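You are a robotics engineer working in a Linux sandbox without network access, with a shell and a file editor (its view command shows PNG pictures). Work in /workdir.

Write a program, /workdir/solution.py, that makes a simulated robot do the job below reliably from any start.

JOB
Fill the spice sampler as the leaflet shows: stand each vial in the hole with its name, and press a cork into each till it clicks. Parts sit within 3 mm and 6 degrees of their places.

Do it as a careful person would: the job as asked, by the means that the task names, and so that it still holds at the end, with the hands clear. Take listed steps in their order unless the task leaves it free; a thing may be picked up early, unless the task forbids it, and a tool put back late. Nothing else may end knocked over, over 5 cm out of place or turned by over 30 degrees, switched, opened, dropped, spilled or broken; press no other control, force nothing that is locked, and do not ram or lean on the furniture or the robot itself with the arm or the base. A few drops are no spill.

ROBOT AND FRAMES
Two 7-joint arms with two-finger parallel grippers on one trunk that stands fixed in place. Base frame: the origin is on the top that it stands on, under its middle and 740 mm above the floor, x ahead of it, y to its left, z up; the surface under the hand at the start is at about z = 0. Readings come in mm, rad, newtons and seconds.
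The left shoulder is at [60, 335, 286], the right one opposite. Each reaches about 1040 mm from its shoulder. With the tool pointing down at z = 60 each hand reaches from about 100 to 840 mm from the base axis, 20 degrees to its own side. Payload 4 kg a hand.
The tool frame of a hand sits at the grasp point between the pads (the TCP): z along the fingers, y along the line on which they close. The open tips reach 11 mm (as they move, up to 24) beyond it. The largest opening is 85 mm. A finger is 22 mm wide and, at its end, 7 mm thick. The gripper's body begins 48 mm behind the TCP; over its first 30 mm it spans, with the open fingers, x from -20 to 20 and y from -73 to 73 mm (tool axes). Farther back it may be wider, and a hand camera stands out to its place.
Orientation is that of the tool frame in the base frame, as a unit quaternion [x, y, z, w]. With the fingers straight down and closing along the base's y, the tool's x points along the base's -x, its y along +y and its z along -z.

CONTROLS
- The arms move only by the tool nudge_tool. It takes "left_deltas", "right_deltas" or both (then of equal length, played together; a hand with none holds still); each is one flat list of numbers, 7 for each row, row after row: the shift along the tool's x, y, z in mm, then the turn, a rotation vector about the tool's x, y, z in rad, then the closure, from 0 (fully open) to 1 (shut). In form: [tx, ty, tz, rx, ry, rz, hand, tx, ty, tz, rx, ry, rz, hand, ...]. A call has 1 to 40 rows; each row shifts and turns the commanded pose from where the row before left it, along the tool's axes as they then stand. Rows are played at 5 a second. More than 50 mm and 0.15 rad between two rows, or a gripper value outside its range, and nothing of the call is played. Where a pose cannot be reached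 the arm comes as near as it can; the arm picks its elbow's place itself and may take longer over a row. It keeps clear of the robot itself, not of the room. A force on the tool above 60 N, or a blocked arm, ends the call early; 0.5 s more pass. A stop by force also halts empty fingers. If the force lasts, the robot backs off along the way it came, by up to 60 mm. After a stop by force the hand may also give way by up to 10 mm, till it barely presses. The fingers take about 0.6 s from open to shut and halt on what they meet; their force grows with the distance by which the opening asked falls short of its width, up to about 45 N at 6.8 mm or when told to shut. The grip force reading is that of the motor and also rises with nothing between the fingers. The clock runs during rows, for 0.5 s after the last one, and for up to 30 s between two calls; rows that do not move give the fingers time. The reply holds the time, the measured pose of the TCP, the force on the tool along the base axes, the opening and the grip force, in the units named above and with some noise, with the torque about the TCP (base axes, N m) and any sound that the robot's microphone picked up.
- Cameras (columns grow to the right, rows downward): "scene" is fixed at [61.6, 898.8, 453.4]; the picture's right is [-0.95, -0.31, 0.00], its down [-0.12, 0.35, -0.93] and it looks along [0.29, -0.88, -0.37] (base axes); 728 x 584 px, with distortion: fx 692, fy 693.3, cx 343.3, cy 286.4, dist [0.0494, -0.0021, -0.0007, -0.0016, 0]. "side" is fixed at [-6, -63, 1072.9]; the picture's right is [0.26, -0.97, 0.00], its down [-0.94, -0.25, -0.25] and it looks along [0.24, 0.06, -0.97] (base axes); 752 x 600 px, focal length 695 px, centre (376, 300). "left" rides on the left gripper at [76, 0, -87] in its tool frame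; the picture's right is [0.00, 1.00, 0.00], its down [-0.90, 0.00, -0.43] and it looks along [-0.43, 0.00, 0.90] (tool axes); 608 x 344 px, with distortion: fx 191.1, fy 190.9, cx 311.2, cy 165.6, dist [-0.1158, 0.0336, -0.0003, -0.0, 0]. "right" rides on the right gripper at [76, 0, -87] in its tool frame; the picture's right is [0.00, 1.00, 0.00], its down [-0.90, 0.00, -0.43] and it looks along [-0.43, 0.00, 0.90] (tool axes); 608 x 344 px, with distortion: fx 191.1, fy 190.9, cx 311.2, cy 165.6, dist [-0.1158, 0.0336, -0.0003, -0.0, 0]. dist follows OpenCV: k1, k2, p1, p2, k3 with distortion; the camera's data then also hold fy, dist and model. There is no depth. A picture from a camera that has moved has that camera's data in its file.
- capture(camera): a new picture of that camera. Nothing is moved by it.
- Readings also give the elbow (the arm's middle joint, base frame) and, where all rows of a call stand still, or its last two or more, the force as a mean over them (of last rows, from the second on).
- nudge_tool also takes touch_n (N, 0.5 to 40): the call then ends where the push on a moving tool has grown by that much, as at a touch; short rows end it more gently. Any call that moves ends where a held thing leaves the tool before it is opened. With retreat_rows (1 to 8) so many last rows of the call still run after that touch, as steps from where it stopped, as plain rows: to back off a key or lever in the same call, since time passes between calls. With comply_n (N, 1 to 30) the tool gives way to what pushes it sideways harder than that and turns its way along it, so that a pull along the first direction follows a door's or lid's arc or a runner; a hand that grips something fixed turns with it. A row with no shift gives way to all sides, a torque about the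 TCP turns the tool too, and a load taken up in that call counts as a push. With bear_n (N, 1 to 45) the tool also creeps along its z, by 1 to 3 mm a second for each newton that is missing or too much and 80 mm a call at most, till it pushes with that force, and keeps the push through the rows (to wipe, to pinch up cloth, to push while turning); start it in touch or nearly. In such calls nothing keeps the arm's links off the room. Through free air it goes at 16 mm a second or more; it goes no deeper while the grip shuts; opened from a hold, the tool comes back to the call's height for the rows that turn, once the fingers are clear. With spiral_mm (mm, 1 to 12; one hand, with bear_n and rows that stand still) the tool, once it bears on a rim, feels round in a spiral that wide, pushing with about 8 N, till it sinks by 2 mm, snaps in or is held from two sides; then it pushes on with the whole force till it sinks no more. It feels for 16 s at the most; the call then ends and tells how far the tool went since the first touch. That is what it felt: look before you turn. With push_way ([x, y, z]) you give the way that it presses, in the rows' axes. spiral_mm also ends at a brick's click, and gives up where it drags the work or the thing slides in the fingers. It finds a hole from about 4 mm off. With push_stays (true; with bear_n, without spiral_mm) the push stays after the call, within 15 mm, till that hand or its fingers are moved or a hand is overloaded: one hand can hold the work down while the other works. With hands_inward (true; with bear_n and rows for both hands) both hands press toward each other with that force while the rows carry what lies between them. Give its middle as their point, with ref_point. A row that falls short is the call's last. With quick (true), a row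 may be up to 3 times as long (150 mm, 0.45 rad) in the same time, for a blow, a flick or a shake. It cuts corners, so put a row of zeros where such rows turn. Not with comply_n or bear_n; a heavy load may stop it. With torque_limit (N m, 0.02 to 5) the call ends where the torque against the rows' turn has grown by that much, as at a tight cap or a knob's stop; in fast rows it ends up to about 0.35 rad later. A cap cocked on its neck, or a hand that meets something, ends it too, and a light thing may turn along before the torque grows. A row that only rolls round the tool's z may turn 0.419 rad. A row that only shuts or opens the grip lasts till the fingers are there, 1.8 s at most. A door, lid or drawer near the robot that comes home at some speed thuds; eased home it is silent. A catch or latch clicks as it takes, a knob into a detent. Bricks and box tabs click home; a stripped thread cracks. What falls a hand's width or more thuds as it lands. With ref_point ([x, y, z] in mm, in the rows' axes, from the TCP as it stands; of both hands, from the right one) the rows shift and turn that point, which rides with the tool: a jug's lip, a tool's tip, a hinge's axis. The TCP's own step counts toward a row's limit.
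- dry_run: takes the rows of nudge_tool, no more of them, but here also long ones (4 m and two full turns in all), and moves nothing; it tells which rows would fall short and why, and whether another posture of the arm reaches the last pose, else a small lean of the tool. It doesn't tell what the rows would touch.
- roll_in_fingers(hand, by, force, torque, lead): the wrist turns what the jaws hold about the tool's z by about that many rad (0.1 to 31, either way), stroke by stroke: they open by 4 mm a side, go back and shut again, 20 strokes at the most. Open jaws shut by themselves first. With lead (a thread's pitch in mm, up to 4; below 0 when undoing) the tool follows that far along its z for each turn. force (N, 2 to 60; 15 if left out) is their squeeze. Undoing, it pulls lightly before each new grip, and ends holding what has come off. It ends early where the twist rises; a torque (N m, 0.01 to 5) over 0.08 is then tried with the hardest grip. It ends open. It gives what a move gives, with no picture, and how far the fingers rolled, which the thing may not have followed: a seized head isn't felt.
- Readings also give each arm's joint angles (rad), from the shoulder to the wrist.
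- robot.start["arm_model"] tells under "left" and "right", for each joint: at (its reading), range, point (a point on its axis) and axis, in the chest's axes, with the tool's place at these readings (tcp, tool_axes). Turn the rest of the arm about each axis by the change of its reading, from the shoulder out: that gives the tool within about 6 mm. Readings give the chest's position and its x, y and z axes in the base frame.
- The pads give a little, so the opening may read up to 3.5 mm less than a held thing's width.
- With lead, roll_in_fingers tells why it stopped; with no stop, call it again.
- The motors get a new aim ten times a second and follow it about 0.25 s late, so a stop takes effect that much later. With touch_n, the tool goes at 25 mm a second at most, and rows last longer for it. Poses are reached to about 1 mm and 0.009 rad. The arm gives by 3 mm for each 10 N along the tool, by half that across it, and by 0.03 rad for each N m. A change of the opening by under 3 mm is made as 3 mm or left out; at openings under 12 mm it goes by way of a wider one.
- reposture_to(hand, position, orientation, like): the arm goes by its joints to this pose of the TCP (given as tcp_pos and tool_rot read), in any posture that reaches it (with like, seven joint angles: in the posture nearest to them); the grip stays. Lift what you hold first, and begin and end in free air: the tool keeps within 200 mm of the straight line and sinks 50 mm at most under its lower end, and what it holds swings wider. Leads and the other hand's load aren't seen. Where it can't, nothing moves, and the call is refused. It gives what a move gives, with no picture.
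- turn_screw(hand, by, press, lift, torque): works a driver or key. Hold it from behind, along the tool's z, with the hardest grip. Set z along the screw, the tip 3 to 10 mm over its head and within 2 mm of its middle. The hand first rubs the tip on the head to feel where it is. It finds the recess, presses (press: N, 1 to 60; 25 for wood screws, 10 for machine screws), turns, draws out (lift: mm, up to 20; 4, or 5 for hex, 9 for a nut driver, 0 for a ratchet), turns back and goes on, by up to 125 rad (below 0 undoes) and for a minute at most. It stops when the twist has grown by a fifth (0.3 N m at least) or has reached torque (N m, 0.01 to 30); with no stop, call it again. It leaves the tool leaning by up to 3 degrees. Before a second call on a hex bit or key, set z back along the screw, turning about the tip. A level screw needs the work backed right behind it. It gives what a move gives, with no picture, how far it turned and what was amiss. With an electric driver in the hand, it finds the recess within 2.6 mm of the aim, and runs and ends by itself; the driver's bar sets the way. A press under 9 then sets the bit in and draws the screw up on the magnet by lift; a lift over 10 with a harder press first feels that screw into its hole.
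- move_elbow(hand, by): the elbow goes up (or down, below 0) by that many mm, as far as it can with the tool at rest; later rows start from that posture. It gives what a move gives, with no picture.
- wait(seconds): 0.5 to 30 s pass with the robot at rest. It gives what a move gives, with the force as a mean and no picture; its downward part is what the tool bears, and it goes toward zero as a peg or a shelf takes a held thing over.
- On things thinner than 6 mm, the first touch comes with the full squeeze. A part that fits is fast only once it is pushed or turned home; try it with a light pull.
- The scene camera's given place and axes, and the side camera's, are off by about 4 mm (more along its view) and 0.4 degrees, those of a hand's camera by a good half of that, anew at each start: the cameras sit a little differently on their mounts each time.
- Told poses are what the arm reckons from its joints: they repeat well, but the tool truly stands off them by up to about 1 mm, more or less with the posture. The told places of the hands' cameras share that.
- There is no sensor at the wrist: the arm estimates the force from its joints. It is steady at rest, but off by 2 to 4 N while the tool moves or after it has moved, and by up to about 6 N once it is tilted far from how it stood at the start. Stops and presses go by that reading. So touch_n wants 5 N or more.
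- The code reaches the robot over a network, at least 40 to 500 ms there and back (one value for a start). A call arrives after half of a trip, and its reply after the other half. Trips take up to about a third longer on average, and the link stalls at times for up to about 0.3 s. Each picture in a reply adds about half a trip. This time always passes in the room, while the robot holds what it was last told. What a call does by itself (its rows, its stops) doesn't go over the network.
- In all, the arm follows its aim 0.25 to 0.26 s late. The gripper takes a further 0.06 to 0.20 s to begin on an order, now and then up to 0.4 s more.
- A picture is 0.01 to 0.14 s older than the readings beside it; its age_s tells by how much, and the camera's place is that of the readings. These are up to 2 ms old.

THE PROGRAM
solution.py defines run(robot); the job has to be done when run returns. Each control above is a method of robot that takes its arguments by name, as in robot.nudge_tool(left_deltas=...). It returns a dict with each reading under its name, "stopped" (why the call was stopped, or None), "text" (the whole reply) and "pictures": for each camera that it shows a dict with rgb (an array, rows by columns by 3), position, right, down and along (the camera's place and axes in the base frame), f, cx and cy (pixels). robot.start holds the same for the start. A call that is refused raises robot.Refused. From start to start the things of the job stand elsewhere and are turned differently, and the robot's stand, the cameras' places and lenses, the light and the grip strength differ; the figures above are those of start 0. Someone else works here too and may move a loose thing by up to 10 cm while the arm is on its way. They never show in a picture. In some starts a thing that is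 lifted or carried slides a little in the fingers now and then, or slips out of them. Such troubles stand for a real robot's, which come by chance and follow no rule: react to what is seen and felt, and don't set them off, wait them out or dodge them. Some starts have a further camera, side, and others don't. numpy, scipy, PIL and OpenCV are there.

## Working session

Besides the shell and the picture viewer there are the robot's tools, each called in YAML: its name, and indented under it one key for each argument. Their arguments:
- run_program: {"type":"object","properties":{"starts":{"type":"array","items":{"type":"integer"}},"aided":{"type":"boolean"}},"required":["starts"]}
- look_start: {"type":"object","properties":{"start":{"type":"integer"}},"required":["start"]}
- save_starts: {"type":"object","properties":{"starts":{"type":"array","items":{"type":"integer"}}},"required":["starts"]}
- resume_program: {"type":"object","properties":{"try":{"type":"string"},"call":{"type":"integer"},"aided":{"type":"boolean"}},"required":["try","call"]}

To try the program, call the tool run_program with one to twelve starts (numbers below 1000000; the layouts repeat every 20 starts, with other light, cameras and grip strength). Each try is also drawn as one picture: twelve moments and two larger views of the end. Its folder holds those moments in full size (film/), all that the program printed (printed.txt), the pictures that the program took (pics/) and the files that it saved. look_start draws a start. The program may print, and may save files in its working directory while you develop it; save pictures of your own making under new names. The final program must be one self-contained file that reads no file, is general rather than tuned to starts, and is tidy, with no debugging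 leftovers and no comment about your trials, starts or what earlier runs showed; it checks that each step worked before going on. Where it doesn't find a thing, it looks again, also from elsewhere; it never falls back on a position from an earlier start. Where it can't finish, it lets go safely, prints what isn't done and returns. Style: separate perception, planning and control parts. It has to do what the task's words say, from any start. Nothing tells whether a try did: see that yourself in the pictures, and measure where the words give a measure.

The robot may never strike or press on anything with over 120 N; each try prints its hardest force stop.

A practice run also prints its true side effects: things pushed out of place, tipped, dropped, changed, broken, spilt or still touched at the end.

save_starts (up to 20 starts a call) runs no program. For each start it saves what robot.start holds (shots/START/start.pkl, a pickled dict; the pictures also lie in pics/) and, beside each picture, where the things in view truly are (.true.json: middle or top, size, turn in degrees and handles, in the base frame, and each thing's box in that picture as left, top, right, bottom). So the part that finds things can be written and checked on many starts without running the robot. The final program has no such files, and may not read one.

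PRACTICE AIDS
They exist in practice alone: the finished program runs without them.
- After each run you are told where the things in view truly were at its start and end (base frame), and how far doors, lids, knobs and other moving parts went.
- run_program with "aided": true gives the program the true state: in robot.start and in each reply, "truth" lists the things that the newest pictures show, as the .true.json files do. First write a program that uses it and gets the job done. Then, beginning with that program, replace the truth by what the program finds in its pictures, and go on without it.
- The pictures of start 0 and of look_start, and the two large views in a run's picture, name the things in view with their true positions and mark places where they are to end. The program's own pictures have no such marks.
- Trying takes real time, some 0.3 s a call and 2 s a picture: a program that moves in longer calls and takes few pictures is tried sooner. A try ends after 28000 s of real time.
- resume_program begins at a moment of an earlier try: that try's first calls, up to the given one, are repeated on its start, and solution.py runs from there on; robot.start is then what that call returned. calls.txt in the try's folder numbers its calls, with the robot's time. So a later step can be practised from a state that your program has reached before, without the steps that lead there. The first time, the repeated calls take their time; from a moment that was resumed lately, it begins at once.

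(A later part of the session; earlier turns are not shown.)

```bash
cd /workdir && ls && wc -l src/*.py dev_*.py && cat build.sh && cat src/00_head.py src/05_hand.py
```

```text
a.txt
b.txt
ba.py
build.sh
cam.py
col.pkl
data.py
dev_drop.py
dev_log.py
dev_truth.py
exlib.py
fake.py
kintest.py
lg.sh
mont.py
pics
pr.sh
runs
shots
solution.py
src
start0
t_cal.py
t_col.py
t_dims.py
t_find.py
t_fit.py
t_held.py
t_low.py
t_moves.py
t_plan.py
t_rack.py
t_room.py
v
viz.py
  259 src/00_head.py
   39 src/05_hand.py
  236 src/10_view.py
   65 src/20_room.py
  250 src/30_parts.py
  346 src/40_plan.py
  117 src/50_control.py
  365 src/60_job.py
   39 dev_drop.py
   68 dev_log.py
   60 dev_truth.py
 1844 total
#!/bin/sh
# usage: build.sh [extra dev files]
cat src/[0-9]*.py "$@" > solution.py
"""Fill the spice sampler: stand each vial in the hole with its name, then cork them all.

The file has four parts:
  perception  finds the rack, the room and the parts in the hand cameras' pictures,
  planning    picks an arm, a grasp and a way that keep clear of everything,
  control     moves an arm and reads what it feels,
  the job     takes the leaflet's steps in their order and checks each of them.

Lengths are in mm, angles in rad, places in the base frame. A hand's pose is
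[x, y, z, yaw, pitch]. The fingers always close along a level line; at yaw 0 the
camera is on the robot's side of them, and a pitch above 0 raises the camera's side.
"""
import copy
import itertools
from dataclasses import dataclass, field, replace
from functools import lru_cache

import cv2
import numpy as np
from scipy.optimize import least_squares, linear_sum_assignment, minimize
from scipy.spatial import ConvexHull
from scipy.spatial.transform import Rotation

UP = np.array([0.0, 0.0, 1.0])
HANDS = ("left", "right")
SIDE = {"left": 1, "right": -1}

# The leaflet's steps for the vials; the corks come after them.
LEAFLET_STEPS = (("fennel", "cardamom"), ("cacao", "hibiscus"), ("cinnamon", "chilli", "pea flower"))
# Colours as hue (degrees) and saturation, see tint_of. A name is printed on the same colour
# on the rack and on the vial's band; the spice looks paler through the glass.
NAME_TINTS = {"fennel": (81, 0.90), "cardamom": (143, 0.35), "cacao": (53, 0.30), "hibiscus": (10, 0.40),
              "cinnamon": (65, 0.93), "chilli": (35, 0.75), "pea flower": (-111, 0.55)}
SPICE_TINTS = {"fennel": (84, 0.25), "cardamom": (106, 0.16), "cacao": (53, 0.10), "hibiscus": (20, 0.18),
               "cinnamon": (54, 0.24), "chilli": (41, 0.30), "pea flower": (-99, 0.15)}
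CORK_TINT = (65, 0.42)

# The rack, in its own frame: the origin is the middle hole, the labels lie toward -x.
HOLES = 7
HOLE_PITCH = 48.0
HOLE_RADIUS = 15.4
HOLE_FLOOR = 8.0
RACK_TOP = 34.0
RACK_SPAN_X = (-55.0, 29.0)
RACK_HALF_LENGTH = 175.0
LABEL_SPAN_X = (-47.6, -24.3)
LABEL_HALF_WIDTH = 21.7

# The parts, measured from the end that goes in first.
VIAL_RADIUS, VIAL_LENGTH = 15.0, 88.0
CORK_RADIUS, CORK_LENGTH = 16.0, 25.0
PLUG_RADIUS, PLUG_LENGTH = 11.8, 13.0
VIAL_MOUTH = HOLE_FLOOR + VIAL_LENGTH

# The leaflet's board leans back from its lower edge.
LEAFLET_WIDTH, LEAFLET_HEIGHT, LEAFLET_DEPTH = 420.0, 265.0, 193.0
LEAFLET_LEAN = np.radians(30.0)
BULKY_HEIGHT = 150.0


class Trouble(Exception):
    """A step did not work; the job looks again and tries anew."""


def unit(v):
    return v / np.maximum(np.linalg.norm(v, axis=-1, keepdims=True), 1e-9)


def wrap(angle):
    return (angle + np.pi) % (2 * np.pi) - np.pi


def turn(axis, angle):
    """The rotation matrix for an angle about a unit axis."""
    return cv2.Rodrigues(np.asarray(axis, float) * angle)[0]


def rotvec(matrix):
    return cv2.Rodrigues(np.ascontiguousarray(matrix))[0].ravel()


def heading(yaw):
    return np.array([np.cos(yaw), np.sin(yaw), 0.0])


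def between(start, end, step):
    start, end = np.asarray(start, float), np.asarray(end, float)
    return np.linspace(start, end, int(np.ceil(np.linalg.norm(end - start) / step)) + 1)


def tool_axes(pose):
    """The tool's x, y and z axes, as columns, of a hand's pose."""
    cy, sy, cp, sp = np.cos(pose[3]), np.sin(pose[3]), np.cos(pose[4]), np.sin(pose[4])
    return np.array([[-cy * cp, -sy, -cy * sp], [-sy * cp, cy, -sy * sp], [sp, 0.0, -cp]])


def at_height(pose, z):
    return np.array([pose[0], pose[1], z, pose[3], pose[4]])


@dataclass(eq=False)
class Part:
    """A vial (by its name) or a cork. Its axis runs from its foot to the mouth or the head."""
    name: str
    foot: np.ndarray
    axis: np.ndarray
    score: float = 1.0

    @property
    def is_cork(self):
        return self.name == "cork"

    @property
    def radius(self):
        return CORK_RADIUS if self.is_cork else VIAL_RADIUS

    @property
    def length(self):
        return CORK_LENGTH if self.is_cork else VIAL_LENGTH

    @property
    def middle(self):
        return self.point(self.length / 2)

    @property
    def upright(self):
        return self.axis[2] > 0.97

    @property
    def lying(self):
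        return abs(self.axis[2]) <= 0.97

    @property
    def bottom(self):
        """The height of its lowest point."""
        foot_radius = PLUG_RADIUS if self.is_cork else self.radius
        rims = ((0.0, foot_radius), (PLUG_LENGTH, self.radius), (self.length, self.radius))
        return min(self.point(h)[2] - r * np.hypot(*self.axis[:2]) for h, r in rims)

    def placed_at(self, middle, axis):
        return replace(self, foot=middle - self.length / 2 * axis, axis=axis)

    def on_table(self):
        return replace(self, foot=self.foot - self.bottom * UP)

    def point(self, height):
        return self.foot + height * self.axis

    def surface(self):
        """Points all round the part."""
        angles = np.arange(8) * np.pi / 4
        ring = self.radius * np.column_stack([np.cos(angles), np.sin(angles)]) @ np.linalg.svd(self.axis[None])[2][1:]
        return np.vstack([point + ring for point in between(self.foot, self.point(self.length), 20)])

    def moved(self, origin, axes):
        """This part, given in a frame with that origin and those axes, in the outer frame."""
        return replace(self, foot=origin + axes @ self.foot, axis=axes @ self.axis)

    def seen_from(self, origin, axes):
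        """This part in a frame with that origin and those axes."""
        return replace(self, foot=axes.T @ (self.foot - origin), axis=axes.T @ self.axis)


@dataclass
class Rack:
    """The rack's place, and the name beside each hole, from the reader's left to right."""
    x: float
    y: float
    yaw: float
    names: tuple = ()

    def to_base(self, points, z=RACK_TOP):
        points = np.asarray(points, float)
        c, s = np.cos(self.yaw), np.sin(self.yaw)
        x, y = points[..., 0], points[..., 1]
        return np.stack([self.x + c * x - s * y, self.y + s * x + c * y, z + 0 * x], axis=-1)

    @staticmethod
    def hole_y(index):
        return ((HOLES - 1) / 2 - index) * HOLE_PITCH

    def hole(self, index, z=RACK_TOP):
        return self.to_base([0.0, self.hole_y(index)], z)

    def corners(self):
        flat = list(itertools.product(RACK_SPAN_X, (-RACK_HALF_LENGTH, RACK_HALF_LENGTH)))
        return np.vstack([self.to_base(flat, 0.0), self.to_base(flat)])


@dataclass
class Leaflet:
    """The middle of the board's lower edge, and the way it leans (yaw 0: toward +x)."""
    x: float
    y: float
    yaw: float

    def board(self, across, height):
        """Points of the board, by their place along its lower edge and their height."""
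        across, height = np.broadcast_arrays(across, height)
        back = height * np.tan(LEAFLET_LEAN)
        c, s = np.cos(self.yaw), np.sin(self.yaw)
        return np.stack([self.x + c * back - s * across, self.y + s * back + c * across, height], axis=-1)

    def corners(self):
        across = np.array([-0.5, 0.5]) * LEAFLET_WIDTH
        front = self.board(across, 0.0)
        behind = front + LEAFLET_DEPTH * heading(self.yaw)
        return np.vstack([front, behind, self.board(across, LEAFLET_HEIGHT)])


@dataclass
class Room:
    """What stands round the work: two walls, the leaflet and bulky things (boxes, low and high corner)."""
    right_wall: float = -480.0
    back_wall: float = 630.0
    left_edge: float = 740.0
    leaflet: Leaflet = None
    boxes: tuple = ()

    def table(self, step, z=0.0):
        """A grid of points over the table."""
        return level_grid((0.0, self.back_wall), (self.right_wall, self.left_edge), z, step)


@dataclass
class Scene:
    """All that is known: the room, the rack, the parts on the table and those in the rack."""
    room: Room = field(default_factory=Room)
    rack: Rack = None
    loose: list = field(default_factory=list)
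    placed: list = field(default_factory=list)

    def goal(self, name, hole):
        """A vial or a cork as it is to stand at that hole."""
        return Part(name, self.rack.hole(hole, VIAL_MOUTH - PLUG_LENGTH if name == "cork" else HOLE_FLOOR), UP)

    def holes_for(self, name):
        return range(HOLES) if name == "cork" else [self.rack.names.index(name)]

    def is_at(self, part, hole):
        return np.linalg.norm(part.foot - self.goal(part.name, hole).foot) < 5

    def is_placed(self, part):
        return any(self.is_at(part, hole) for hole in self.holes_for(part.name))

    def empty_holes(self, name):
        """The holes that still lack a part of that name."""
        return [hole for hole in self.holes_for(name)
                if not any(part.name == name and self.is_at(part, hole) for part in self.placed)]

    def bulky(self):
        """The convex things on the table, each as its corners and how unsure they are."""
        bodies = [(box_corners(*MAST_BRACKET), 3.0)] + [(box_corners(*box), 5.0) for box in self.room.boxes]
        if self.room.leaflet:
            bodies.append((self.room.leaflet.corners(), 8.0))
        if self.rack:
            bodies.append((self.rack.corners(), 0.0))
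        return bodies


# ---- The robot's shape ---------------------------------------------------------------

SHOULDERS = {"left": np.array([60.0, 330.0, 286.0]), "right": np.array([60.0, -330.0, 286.0])}
COLUMN_RADIUS, LINK_RADIUS = 52.0, 48.0
MAST_FOOT_RADIUS, MAST_FOOT_TOP = 52.0, 80.0
MAST_BRACKET = ((-112.0, -30.0, 0.0), (78.0, 30.0, 104.0))
MAST_POLE, MAST_POLE_RADIUS = ((23.0, 0.0, 100.0), (-170.0, 0.0, 800.0)), 24.0

# The hand, in the tool frame.
CAMERA_IN_TOOL = np.array([76.0, 0.0, -87.0])
WRIST_BEHIND_TCP = 309.5
WIDEST_OPENING = 85.0
PAD_HALF_WIDTH = 11.0
HAND_RADIUS = 40.0
HAND_FITTINGS = (((-57, -25, -115), (-20, 25, -80)), ((62, -13, -110), (97, 13, -78)),
                 ((20, -13, -125), (70, 13, -98)), ((38, -46, -160), (78, 46, -133)))


def tip_reach(opening):
    """How far the finger tips stand beyond the TCP; the linkage moves them as it closes."""
    return np.sqrt(57.5 ** 2 - (opening / 2 - 5.7) ** 2) - 33.0


def box_corners(low, high):
    return np.array(list(itertools.product(*zip(low, high))), float)


def finger_boxes(opening):
    """Boxes (low and high corner) round the pads, the links and the palm."""
    half, tip = opening / 2, tip_reach(opening)
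    one_side = [((-PAD_HALF_WIDTH, half, tip - 38), (PAD_HALF_WIDTH, half + 7.5, tip)),
                ((-10, half, tip - 38), (10, half + 12, tip - 14)),
                ((-14, half, tip - 48), (14, half + 21, tip - 36)),
                ((-20, min(half - 3, 22), -64), (20, half + 14, tip - 42)),
                ((-16, half + 10, -100), (16, max(half + 31, 68), tip - 42))]
    mirrored = [((a[0], -b[1], a[2]), (b[0], -a[1], b[2])) for a, b in one_side]
    return one_side + mirrored + [((-20, -42, -100), (20, 42, -56))]
```

```bash
cd /workdir && cat src/10_view.py src/20_room.py
```

```text
# ======================================================================================
# Perception
# ======================================================================================

class View:
    """One picture with its camera. The correction (a shift in mm and a turn in mrad, both in
    the camera's axes) makes up for how the camera sits on its mount."""

    def __init__(self, picture, correction=np.zeros(6), opening=85.0):
        self.rgb = np.asarray(picture["rgb"], np.float32)
        self.size = np.array(self.rgb.shape[1::-1])
        self.focal = np.array([picture["f"], picture.get("fy", picture["f"])], float)
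        self.centre = np.array([picture["cx"], picture["cy"]], float)
        self.dist = np.asarray(picture.get("dist", np.zeros(5)), float)
        self.told_position = np.asarray(picture["position"], float)
        self.told_axes = np.array([picture["right"], picture["down"], picture["along"]], float)
        self.opening = opening
        self.position, self.axes = self._placed(correction)

    def _placed(self, correction):
        tilt = cv2.Rodrigues(np.asarray(correction[3:], float) / 1000)[0]
        return self.told_position + correction[:3] @ self.told_axes, tilt.T @ self.told_axes

    def corrected(self, correction):
        view = copy.copy(self)
        view.position, view.axes = self._placed(correction)
        return view

    def project(self, points):
        local = (np.asarray(points, float) - self.position) @ self.axes.T
        depth = np.maximum(local[..., 2], 1.0)
        x, y = np.clip(local[..., 0] / depth, -5, 5), np.clip(local[..., 1] / depth, -5, 5)
        k1, k2, p1, p2, k3 = self.dist
        r2 = np.minimum(x * x + y * y, 6.0)
        gain = 1 + r2 * (k1 + r2 * (k2 + r2 * k3))
        bent = np.stack([x * gain + 2 * p1 * x * y + p2 * (r2 + 2 * x * x),
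                         y * gain + 2 * p2 * x * y + p1 * (r2 + 2 * y * y)], axis=-1)
        return self.centre + self.focal * bent

    def on_level(self, pixels, z):
        """Where the rays through these pixels meet the level z."""
        pixels = np.asarray(pixels, float)
        matrix = np.array([[self.focal[0], 0, self.centre[0]], [0, self.focal[1], self.centre[1]], [0, 0, 1]])
        flat = cv2.undistortPointsIter(pixels.reshape(-1, 1, 2), matrix, self.dist, None, None,
                                       (cv2.TERM_CRITERIA_COUNT, 30, 0)).reshape(pixels.shape)
        rays = np.concatenate([flat, np.ones_like(flat[..., :1])], axis=-1) @ self.axes
        return self.position + rays * ((z - self.position[2]) / np.minimum(rays[..., 2:], -1e-3))

    def inside(self, pixels, margin=2):
        return np.all((pixels >= margin) & (pixels < self.size - margin), axis=-1)

    def sample(self, pixels, image=None):
        image = self.rgb if image is None else image
        grid = np.asarray(pixels, np.float32).reshape(-1, pixels.shape[-2], 2)
        values = cv2.remap(image, grid, None, cv2.INTER_LINEAR, borderMode=cv2.BORDER_REPLICATE)
        return values.reshape(pixels.shape[:-1] + image.shape[2:])

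    def paint(self, mask, points, grow=0):
        """Mark the picture of the convex body with these corners."""
        pairs = np.array(list(itertools.combinations(points, 2))) if len(points) <= 8 else None
        if pairs is not None:
            steps = np.linspace(0, 1, 9)[:, None, None]
            points = (pairs[:, 0] * (1 - steps) + pairs[:, 1] * steps).reshape(-1, 3)
        ahead = (points - self.position) @ self.axes[2] > 5
        if ahead.sum() > 2:
            hull = cv2.convexHull(np.round(self.project(points[ahead])).astype(np.int32))
            cv2.fillConvexPoly(mask, hull, 1)
            if grow:
                cv2.polylines(mask, [hull], True, 1, 2 * grow)
        return mask

    def blank(self):
        return np.zeros(self.rgb.shape[:2], np.uint8)

    def hand_mask(self):
        """The pixels that the camera's own gripper covers."""
        mask = self.blank()
        x_axis = 0.904 * -self.told_axes[1] + 0.428 * -self.told_axes[2]
        z_axis = 0.428 * -self.told_axes[1] + 0.904 * self.told_axes[2]
        axes = np.column_stack([x_axis, self.told_axes[0], z_axis])
        origin = self.told_position - axes @ CAMERA_IN_TOOL
        for low, high in finger_boxes(self.opening):
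            self.paint(mask, origin + box_corners(low, high) @ axes.T, grow=1)
        return mask.astype(bool)


def tint_of(rgb):
    """Colour apart from brightness, as a complex number: its angle is the hue, its size the saturation."""
    red, green, blue = np.moveaxis(np.log(rgb + 10), -1, 0)
    return (red - green) / np.sqrt(2) + 1j * (red + green - 2 * blue) / np.sqrt(6)


def level_grid(x_span, y_span, z, step):
    x, y = np.meshgrid(np.arange(*x_span, step), np.arange(*y_span, step), indexing="ij")
    return np.stack([x, y, np.full_like(x, z)], axis=-1)


def mosaic(views, grid):
    """The colour that the views show at the grid's points; the nearer view counts more."""
    total, weight = np.zeros(grid.shape), np.zeros(grid.shape[:-1])
    for view in views:
        pixels = view.project(grid)
        seen = view.inside(pixels) & (view.sample(pixels, view.hand_mask().astype(np.float32)) < 0.01)
        share = seen * (300 / np.linalg.norm(grid - view.position, axis=-1)) ** 8
        total += share[..., None] * view.sample(pixels)
        weight += share
    return (total / np.maximum(weight, 1e-12)[..., None]).astype(np.float32), weight > 0


def find_edges(view, image, points, outward, reach):
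    """Look for a rise of the image's value across each model point, within reach pixels of it.

    Returns the pixels found, the directions across the edges and the rises."""
    pixels = view.project(points)
    across = unit(view.project(points + 0.1 * outward) - pixels)
    along = unit(view.project(points + 0.1 * np.cross(UP, outward)) - pixels)
    across = unit(across - along * np.sum(across * along, axis=-1, keepdims=True))
    steps = np.arange(-reach - 1, reach + 1.01, 0.5)
    profile = view.sample(pixels[:, None] + steps[:, None] * across[:, None], image)
    rise = profile[:, 3:] + profile[:, 2:-1] - profile[:, 1:-2] - profile[:, :-3]
    best = rise[:, 1:-1].argmax(axis=1) + 1
    before, peak, after = (rise[np.arange(len(rise)), best + k] for k in (-1, 0, 1))
    shift = steps[best] + 0.75 + 0.25 * (before - after) / np.minimum(before - 2 * peak + after, -1e-6)
    valid = (peak >= before) & (peak >= after) & view.inside(pixels, reach + 2)
    return pixels + np.where(valid, shift, 0)[:, None] * across, across, peak * valid


# ---- The rack ------------------------------------------------------------------------

def rack_outline():
    """Points on the rims of the holes and of the labels, each with its outward direction."""
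    angles = np.arange(24) * np.pi / 12
    ring = np.column_stack([np.cos(angles), np.sin(angles)])
    holes = [(HOLE_RADIUS * d + [0, Rack.hole_y(i)], d) for i in range(HOLES) for d in ring]
    labels = []
    for y in Rack.hole_y(np.arange(HOLES)):
        for side, x in zip((-1, 1), LABEL_SPAN_X):
            labels += [((x, y + along), (side, 0)) for along in np.linspace(-15, 15, 6)]
            labels += [((np.mean(LABEL_SPAN_X) + along, y + side * LABEL_HALF_WIDTH), (0, side))
                       for along in np.linspace(-6, 6, 4)]
    return np.array(holes, float), np.array(labels, float)


def rack_edges(view, rack, reach, hidden):
    """The rack's rims in a view: their places on the rack, their pixels, and the directions across."""
    found = []
    for outline, image in zip(rack_outline(), (view.rgb[..., 0], view.rgb.min(axis=2))):
        points = rack.to_base(outline[:, 0])
        outward = rack.to_base(outline[:, 0] + outline[:, 1]) - points
        pixels, across, rise = find_edges(view, np.ascontiguousarray(image), points, outward, reach)
        good = (rise > 14) & (view.sample(pixels, hidden.astype(np.float32)) < 0.01)
        good &= unit(view.position - points)[:, 2] > 0.45
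        found.append((outline[good, 0], pixels[good], across[good]))
    return [np.vstack(column) for column in zip(*found)]


def edge_misses(view, rack, edges, z=RACK_TOP):
    places, pixels, across = edges
    return np.sum((view.project(rack.to_base(places, z)) - pixels) * across, axis=1)


def find_rack(views):
    """Search the table for the row of dark holes with the labels beside it; None if it is not there."""
    step = 3.0
    grid = level_grid((40, 600), (-520, 520), RACK_TOP, step)
    colour, seen = mosaic(views, grid)
    logs = np.log(colour + 12)
    radius = np.hypot(*np.meshgrid(*[np.arange(-8, 9) * step] * 2))
    disc, ring = radius < 12, (radius > 17.5) & (radius < 23)
    dark = cv2.filter2D(logs[..., 0], -1, ring / ring.sum() - disc / disc.sum())
    whole = cv2.erode(seen.astype(np.uint8), np.ones((15, 15), np.uint8))
    holes = np.clip(dark, -0.3, 0.7) * whole
    patchy = cv2.blur(logs ** 2, (15, 15)) - cv2.blur(logs, (15, 15)) ** 2
    labels = np.minimum(np.sqrt(np.maximum(patchy[..., 1:].sum(axis=2), 0)), 0.6) * whole

    best = (-np.inf, None)
    for yaw in np.radians(np.arange(-180, 180, 2.0)):
        score = 0
        for image, x in ((holes, 0.0), (labels, np.mean(LABEL_SPAN_X))):
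            for dx, dy, _ in Rack(0, 0, yaw).to_base([(x, Rack.hole_y(i)) for i in range(HOLES)]) / step:
                score = score + np.roll(image, (-round(dx), -round(dy)), axis=(0, 1))
        cell = np.unravel_index(score.argmax(), score.shape)
        best = max(best, (score[cell], Rack(*grid[cell][:2], yaw)), key=lambda entry: entry[0])
    return best[1] if best[0] > 0.7 * HOLES else None


def calibrate(views, rack, correction):
    """Fit the rack's place and one hand camera's correction to several views of the rack.

    Returns both, and the share of the rims that were found where they should be."""
    state = np.concatenate([[rack.x, rack.y, rack.yaw], correction])
    hidden = [view.hand_mask() for view in views]
    for reach in (7, 5, 3, 2, 1.5):
        edges = [rack_edges(view.corrected(state[3:]), Rack(*state[:3]), reach, mask)
                 for view, mask in zip(views, hidden)]

        def misses(s):
            fits = [edge_misses(view.corrected(s[3:]), Rack(*s[:3]), e) for view, e in zip(views, edges)]
            return np.concatenate(fits + [s[3:] / 12])

        fit = least_squares(misses, state, loss="cauchy", f_scale=0.25 * reach, x_scale="jac")
        state = fit.x
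    share = np.sum(np.abs(fit.fun) < 0.6) / (len(views) * sum(map(len, rack_outline())))
    return replace(rack, x=state[0], y=state[1], yaw=state[2]), state[3:], share


def refit_rack(view, rack, hidden):
    """The rack as this very view shows it: it takes up the small errors of the arm's own reckoning."""
    state = np.array([rack.x, rack.y, rack.yaw])
    for reach in (3, 1.5):
        edges = rack_edges(view, Rack(*state), reach, hidden)
        if len(edges[0]) < 30:
            return rack

        def misses(s):
            return np.append(edge_misses(view, Rack(*s), edges), (s[2] - rack.yaw) * 500)

        state = least_squares(misses, state, loss="cauchy", f_scale=0.4, x_scale="jac").x
    if np.hypot(state[0] - rack.x, state[1] - rack.y) > 3:
        return rack
    return replace(rack, x=state[0], y=state[1], yaw=state[2])


def read_labels(views, rack):
    """The name beside each hole, told by its label's colour."""
    spots = np.array(list(itertools.product((-8.5, -7.5, 7.5, 8.5), np.linspace(-18, 18, 13))))
    margins = np.array([(x, y) for x in (LABEL_SPAN_X[0] - 1, LABEL_SPAN_X[1] + 1) for y in range(-150, 151, 6)])
    places = np.array([spots + [np.mean(LABEL_SPAN_X), Rack.hole_y(i)] for i in range(HOLES)])
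    colours = np.median(mosaic(views, rack.to_base(places))[0], axis=1)
    white = np.percentile(mosaic(views, rack.to_base(margins)[None])[0][0], 80, axis=0)
    seen = tint_of(colours) - tint_of(white)
    printed = np.array([size * np.exp(1j * np.radians(hue)) for hue, size in NAME_TINTS.values()])
    gap = np.log(seen[:, None] / printed)
    _, order = linear_sum_assignment((0.3 * gap.real) ** 2 + gap.imag ** 2)
    return tuple(list(NAME_TINTS)[k] for k in order)

# ---- The room ------------------------------------------------------------------------

def rise_along(image, axis, cells):
    """How much greater the image is just ahead of each cell than just behind it."""
    kernel = np.repeat([-1.0, 0.0, 1.0], (cells, 1, cells)) / cells
    return cv2.filter2D(image, -1, kernel[:, None] if axis == 0 else kernel[None])


def median_where(image, valid, axis):
    """The median of the valid cells along an axis; 0 where there are too few."""
    return np.ma.median(np.ma.array(image, mask=~valid), axis=axis).filled(0) * (valid.sum(axis=axis) > 12)


def find_leaflet(grid, brighter, step):
    """The board's lower edge: a line of the board's width where the table turns to white paper."""
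    edge = np.clip(brighter, -0.1, 0.7) - 0.25
    across = np.arange(-LEAFLET_WIDTH / 2, LEAFLET_WIDTH / 2 + 1, 2 * step)
    best = (0.15, None)
    for yaw in np.radians(np.arange(-20, 21)):
        shifts = np.round(Leaflet(0, 0, yaw).board(across, 0.0)[:, :2] / step).astype(int)
        score = np.mean([np.roll(edge, -shift, axis=(0, 1)) for shift in shifts], axis=0)
        cell = np.unravel_index(score.argmax(), score.shape)
        best = max(best, (score[cell], Leaflet(*grid[cell][:2], yaw)), key=lambda entry: entry[0])
    return best[1]


def find_room(views, rack):
    """The walls, the leaflet and the tins along the back wall, from what the views show at the table's level."""
    step = 4.0
    grid = level_grid((100, 900), (-820, 900), 0.0, step)
    x, y = grid[..., 0], grid[..., 1]
    colour, seen = mosaic(views, grid)
    logs = np.log(colour + 10)
    light = logs.mean(axis=2)
    sure = cv2.erode(seen.astype(np.uint8), np.ones((9, 9), np.uint8)).astype(bool)
    tint = logs - light[..., None]
    tint -= np.median(tint[seen & (x < 450) & (np.abs(y) < 450)], axis=0)

    room = Room()
    middle = sure & (x > 150) & (x < 450)
    wall = median_where(-rise_along(light, 1, 3), middle, 0) * (y[0] < -400)
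    room.right_wall = y[0, wall.argmax()] if wall.max() > 0.12 else y[middle].min()
    other_top = (median_where(np.linalg.norm(tint, axis=2), middle, 0) > 0.11) & (y[0] > 400)
    room.left_edge = y[0, other_top.argmax()] if other_top.any() else y[middle].max()

    between_sides = (y > room.right_wall + 20) & (y < room.left_edge - 20)
    brighter = rise_along(light, 0, 3)
    before_wall = between_sides & (x > rack.x + 60) & (x < rack.x + 330)
    room.leaflet = find_leaflet(grid, brighter * (sure & before_wall), step)
    beside = sure & between_sides
    if room.leaflet:
        beside &= np.abs(y - room.leaflet.y) > LEAFLET_WIDTH / 2 + 40
    wall = median_where(brighter, beside, 1) * (x[:, 0] > rack.x + 200)
    room.back_wall = x[wall.argmax(), 0] if wall.max() > 0.08 else x[sure].max()

    coloured = beside & (np.linalg.norm(tint, axis=2) > 0.15) & (np.abs(x - room.back_wall + 70) < 70)
    count, labels = cv2.connectedComponents(cv2.dilate(coloured.astype(np.uint8), np.ones((3, 3), np.uint8)))
    for label in range(1, count):
        cells = grid[(labels == label) & coloured]
        low, high = cells.min(axis=0), cells.max(axis=0)
        if len(cells) * step ** 2 > 2200 and high[0] > room.back_wall - 30:
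            low[1] = room.right_wall if low[1] < room.right_wall + 150 else low[1]
            room.boxes += ((low, np.array([room.back_wall, high[1], BULKY_HEIGHT])),)
    return room
```

```bash
cd /workdir && cat src/30_parts.py
```

```text
# ---- The vials and the corks ---------------------------------------------------------

# What a part shows: stretches of it (surface, radius, span). The cork's rims are rounded off.
VIAL_PIECES = (("band", VIAL_RADIUS, (29.8, 54.2)), ("spice", 12.2, (5.0, 71.0)))
CORK_PIECES = (("cork", 15.8, (15.0, 23.0)), ("cork", 11.0, (0.5, 13.0)))
CORK_TILT = np.arctan2(CORK_RADIUS - PLUG_RADIUS, PLUG_LENGTH)    # as it lies on both rims
LEAST_MATCH = {True: 0.28, False: 0.2}                            # for a cork, for a vial
SURE_MATCH = 0.33


def likeness(tint, hue, saturation):
    """How much of each pixel has that colour, the rest being grey (0 to 1)."""
    turned = tint * np.exp(-1j * np.radians(hue)) / saturation
    strength = np.clip(turned.real * 1.25 - 0.1, 0, 1) * np.clip(3.5 - 1.65 * turned.real, 0, 1)
    spread = 0.035 / saturation + 0.07 * np.abs(turned.real)
    return (strength * np.exp(-0.5 * (turned.imag / spread) ** 2)).astype(np.float32)


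def cylinder_outline(part, radius, span, eye, solid):
    """The outline of a stretch of a part as the eye sees it; of a sleeve, that of its near side."""
    height = (eye - part.foot) @ part.axis
    aside = eye - part.point(height)
    front = unit(aside)
    across = np.array([front, np.cross(part.axis, front)])
    edge = np.arccos(min(1.0, radius / (np.linalg.norm(aside) + 1e-9)))
    arcs = []
    for end, way in zip(span, (-1, 1)):
        face_seen = solid and way * (height - end) > 0
        angles = np.linspace(2 * np.pi - edge, edge, 17) if face_seen else np.linspace(-edge, edge, 13)
        arcs.append((part.point(end) + radius * np.column_stack([np.cos(angles), np.sin(angles)]) @ across)[::-way])
    shares = np.arange(5.0, span[1] - span[0], 5.0)[:, None] / (span[1] - span[0])
    return np.vstack([arcs[0], arcs[0][-1] + shares * (arcs[1][0] - arcs[0][-1]),
                      arcs[1], arcs[1][-1] + shares * (arcs[0][0] - arcs[1][-1])])


class Sight:
    """A view made ready for finding parts: what it can see, and what each pixel looks like."""

    def __init__(self, view, scene):
        self.view = view
        self.hand = view.hand_mask().astype(np.float32)
        columns = [[(*shoulder[:2], z) + COLUMN_RADIUS * heading(angle) for angle in np.arange(8) * np.pi / 4
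                    for z in (0, shoulder[2])] for shoulder in SHOULDERS.values()]
        self.screens = [ConvexHull(corners).equations for corners in columns + [body for body, _ in scene.bulky()]]
        smooth = cv2.GaussianBlur(view.rgb, (0, 0), 0.7)
        table = scene.room.table(15.0).reshape(-1, 3)
        table = table[self.sees(table)]
        grey = np.median(view.sample(view.project(table), smooth), axis=0) if len(table) else np.ones(3)
        self.tint = (tint_of(smooth) - tint_of(grey)).astype(np.complex64)
        self.dark = -np.log(smooth.mean(axis=2) + 10)
        self.images = {}

    def sees(self, points):
        """Which of these points are in the picture, with neither the hand nor a bulky thing before them."""
        view = self.view
        pixels = view.project(points)
        seen = view.inside(pixels, 3) & (view.sample(pixels, self.hand) < 0.01)
        seen &= unit(points - view.position) @ view.axes[2] > 0.4
        for planes in self.screens:
            start = planes[:, :3] @ view.position + planes[:, 3]
            fall = (view.position - points[seen]) @ planes[:, :3].T + 1e-9
            enters = np.where(fall > 0, start / fall, 0).max(axis=-1)
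            seen[seen] = enters >= np.minimum(np.where(fall < 0, start / fall, 1).min(axis=-1), 0.97)
        return seen

    def image(self, surface, name):
        """How much each pixel looks like that surface of a part."""
        if (surface, name) not in self.images:
            if surface == "spice":
                hue, saturation = SPICE_TINTS[name]
                along = np.clip((self.tint * np.exp(-1j * np.radians(hue))).real, 0, 1.2 * saturation)
                image = (0.5 * along / max(saturation, 0.2) + self.dark).astype(np.float32)
            else:
                image = likeness(self.tint, *(CORK_TINT if surface == "cork" else NAME_TINTS[name]))
            self.images[surface, name] = image
        return self.images[surface, name]

    def outlines(self, part):
        """For each piece of the part: its surface, points along its outline, and their outward
        directions and lengths in the picture. Where a cork's pieces overlap there is no outline."""
        pieces = []
        for surface, radius, span in CORK_PIECES if part.is_cork else VIAL_PIECES:
            corners = cylinder_outline(part, radius, span, self.view.position, solid=surface != "band")
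            pixels = self.view.project(corners)
            sides = np.roll(pixels, -1, axis=0) - pixels
            outward = unit(sides[:, ::-1] * (1, -1)) * np.sign(cv2.contourArea(pixels.astype(np.float32), True))
            points = (corners + np.roll(corners, -1, axis=0)) / 2
            pieces.append((surface, points, outward, np.linalg.norm(sides, axis=1), pixels + sides / 2))
        for (surface, points, outward, lengths, pixels), other in zip(pieces, pieces[::-1]):
            if part.is_cork:
                lengths = lengths * (np.einsum("nmk,mk->nm", pixels[:, None] - other[4], other[2]).max(axis=1) > 0.3)
            yield surface, points, outward, lengths

    def contrast(self, part, shifts, reach):
        """How well the part's outline divides its colours from those round it, at each of these shifts.

        Returns the contrast summed along the outline, and the most that it could be."""
        total, most = np.zeros(len(shifts)), 0.0
        ray = part.middle - self.view.position
        step = max(1.3, reach * self.view.focal[0] / np.linalg.norm(ray))
        worth = 1.0 if part.is_cork else min(1.0, 4 * (1 - (unit(ray) @ part.axis) ** 2))    # a band shows from aside
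        for surface, points, outward, lengths in self.outlines(part):
            lengths = worth * lengths * self.sees(points)
            pixels = self.view.project(points + shifts[:, None])
            inner, outer = self.view.sample(
                np.stack([pixels - step * outward, pixels + step * outward]), self.image(surface, part.name))
            best = 0.45 if surface == "spice" else 1.0
            total += np.clip(inner - outer, -0.5, best) @ lengths
            most += best * lengths.sum()
        return total, most


def match(sights, part, shifts, reach):
    """The share of the part's outline that the sights bear out, at each of these shifts."""
    totals, mosts = zip(*(sight.contrast(part, shifts, reach) for sight in sights))
    return sum(totals) / (sum(mosts) + 25)


def fit_part(sights, part, steps):
    """Shift the part, and swing it if it lies, to where it matches best; in ever finer steps."""
    ticks = np.array(list(itertools.product(range(-2, 3), range(-2, 3), [0])))
    for step in steps:
        tried = [part]
        if part.lying and step < 4:
            tried += [part.placed_at(part.middle, turn(UP, way * 0.06 * step) @ part.axis) for way in (-1, 1)]
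        found = []
        for one in tried:
            scores = match(sights, one, step * ticks, 0.8 * step)
            found.append(replace(one, foot=one.foot + step * ticks[scores.argmax()], score=scores.max()))
        part = max(found, key=lambda one: one.score)
    return part


def sights_of(point, sights):
    """The few sights that show a place best."""
    near = point + np.vstack([np.eye(3), -np.eye(3)[:2]]) * 12
    showing = [sight for sight in sights if sight.sees(near).sum() > 1]
    return sorted(showing, key=lambda sight: np.linalg.norm(sight.view.position - point))[:6]


def resting_at(name, spot, lying):
    """A part at that spot of the table in all ways that it can stand, or else lie or lean."""
    axes = [UP, -UP]
    if lying:
        tilts = (0.0, CORK_TILT) if name == "cork" else np.radians((0, 20, 40, 60))
        axes = [np.cos(tilt) * heading(yaw) + np.sin(tilt) * UP for tilt in tilts for yaw in np.arange(12) * np.pi / 6]
    return [Part(name, spot, UP).placed_at(spot, axis).on_table() for axis in axes]


def belief(part):
    """A part's match, with credit for the ways in which parts mostly rest."""
    return part.score * (1.15 if part.upright else 1.05 if abs(part.axis[2]) < 0.1 else 1.0)


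def best_fit(sights, parts):
    """Of these guesses at one part, the one that fits the sights best, fitted."""
    sights = sights_of(parts[0].middle, sights)
    if not sights:
        return replace(parts[0], score=0.0)
    for steps, kept in (((4,), 8), ((3, 2), 3), ((1, 0.5, 0.25), 1)):
        parts = sorted((fit_part(sights, part, steps) for part in parts), key=belief)[-kept:]
    return parts[0]


def likely_spots(sights, scene, z, counts):
    """For each name, up to so many spots at that height where the sights agree on its colours."""
    grid = scene.room.table(4.0, z)
    votes, weight = {name: np.zeros(grid.shape[:2]) for name in counts}, np.full(grid.shape[:2], 0.05)
    for sight in sights:
        view, bulky = sight.view, sight.view.blank()
        for corners, _ in scene.bulky():
            view.paint(bulky, corners, grow=1)
        pixels = view.project(grid)
        nearness = (250 / np.linalg.norm(grid - view.position, axis=-1)) ** 4
        share = sight.sees(grid) * (view.sample(pixels, bulky) == 0) * nearness
        weight += share
        for name in counts:
            image = sight.image("cork" if name == "cork" else "band", name)
            if name != "cork":
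                image = np.maximum(image, 0.6 * likeness(sight.tint, *SPICE_TINTS[name]))
            votes[name] += share * view.sample(pixels, image)
    for name, count in counts.items():
        vote = cv2.GaussianBlur(votes[name] / weight, (0, 0), 2.0)
        peaks = (vote == cv2.dilate(vote, np.ones((7, 7)))) & (vote > 0.1)
        for index in np.argsort(-vote[peaks])[:count]:
            yield name, grid[peaks][index]


def overlap(one, other):
    """Whether two parts would take up the same room; a cork in a vial's mouth does not."""
    if one.is_cork != other.is_cork and max(one.bottom, other.bottom) > RACK_TOP:
        return False
    a, b = (np.linspace(part.point(10), part.point(part.length - 10), 8) for part in (one, other))
    return np.linalg.norm(a[:, None] - b[None], axis=-1).min() < 19


def is_credible(part):
    return part.score > LEAST_MATCH[part.is_cork]


def part_guesses(sights, scene):
    """Fitted parts at all likely places: standing on the table, in the rack's holes, and lying."""
    guesses = [best_fit(sights, resting_at(name, spot, lying=False))
               for name, spot in likely_spots(sights, scene, 45.0, dict.fromkeys(NAME_TINTS, 6))]
    for hole in range(HOLES):
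        near = sights_of(scene.goal("vial", hole).middle, sights)
        guesses += [fit_part(near, scene.goal(name, hole), (0.5,)) for name in NAME_TINTS if near]
    unsure = set(NAME_TINTS) - {part.name for part in guesses if part.score > SURE_MATCH}
    for name, spot in likely_spots(sights, scene, 18.0, {"cork": 2 * HOLES, **dict.fromkeys(unsure, 4)}):
        standing = resting_at(name, spot, lying=False) if name == "cork" else []
        guesses.append(best_fit(sights, standing + resting_at(name, spot, lying=True)))
    return [part for part in guesses if part.middle[1] < scene.room.left_edge - 10]


def find_parts(views, scene):
    """Bring the scene's parts up to date. One that was put in the rack is taken to be there
    unless it is plainly seen elsewhere."""
    guesses = filter(is_credible, part_guesses([Sight(view, scene) for view in views], scene))
    known = [replace(part, score=1.0 if part.is_cork else SURE_MATCH) for part in scene.placed]
    parts = []
    for part in sorted([*guesses, *known], key=belief, reverse=True):
        wanted = sum(other.name == part.name for other in parts) < (HOLES if part.is_cork else 1)
        if wanted and not any(overlap(part, other) for other in parts):
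            parts.append(part)
    scene.placed = [part for part in parts if scene.is_placed(part)]
    scene.loose = [part for part in parts if not scene.is_placed(part)]


def refit_part(views, part, scene, any_way=False):
    """The part as these views show it, near where it was thought to be; None if it is not there."""
    sights = [Sight(view, scene) for view in views]
    seen = best_fit(sights, [part])
    if part.bottom < HOLE_FLOOR / 2:
        guesses = resting_at(part.name, seen.middle, lying=False)
        if part.is_cork or any_way:
            guesses += resting_at(part.name, seen.middle, lying=True)
        other = best_fit(sights, guesses)
        if belief(other) > belief(seen) * (1.0 if any_way else 1.25):
            seen = other
    return seen if seen.score > 0.6 * LEAST_MATCH[part.is_cork] else None


def covered(view, parts):
    """The pixels that the hand or one of these parts covers."""
    mask = view.hand_mask().astype(np.uint8)
    for part in parts:
        view.paint(mask, part.surface(), grow=2)
    return mask.astype(bool)
```

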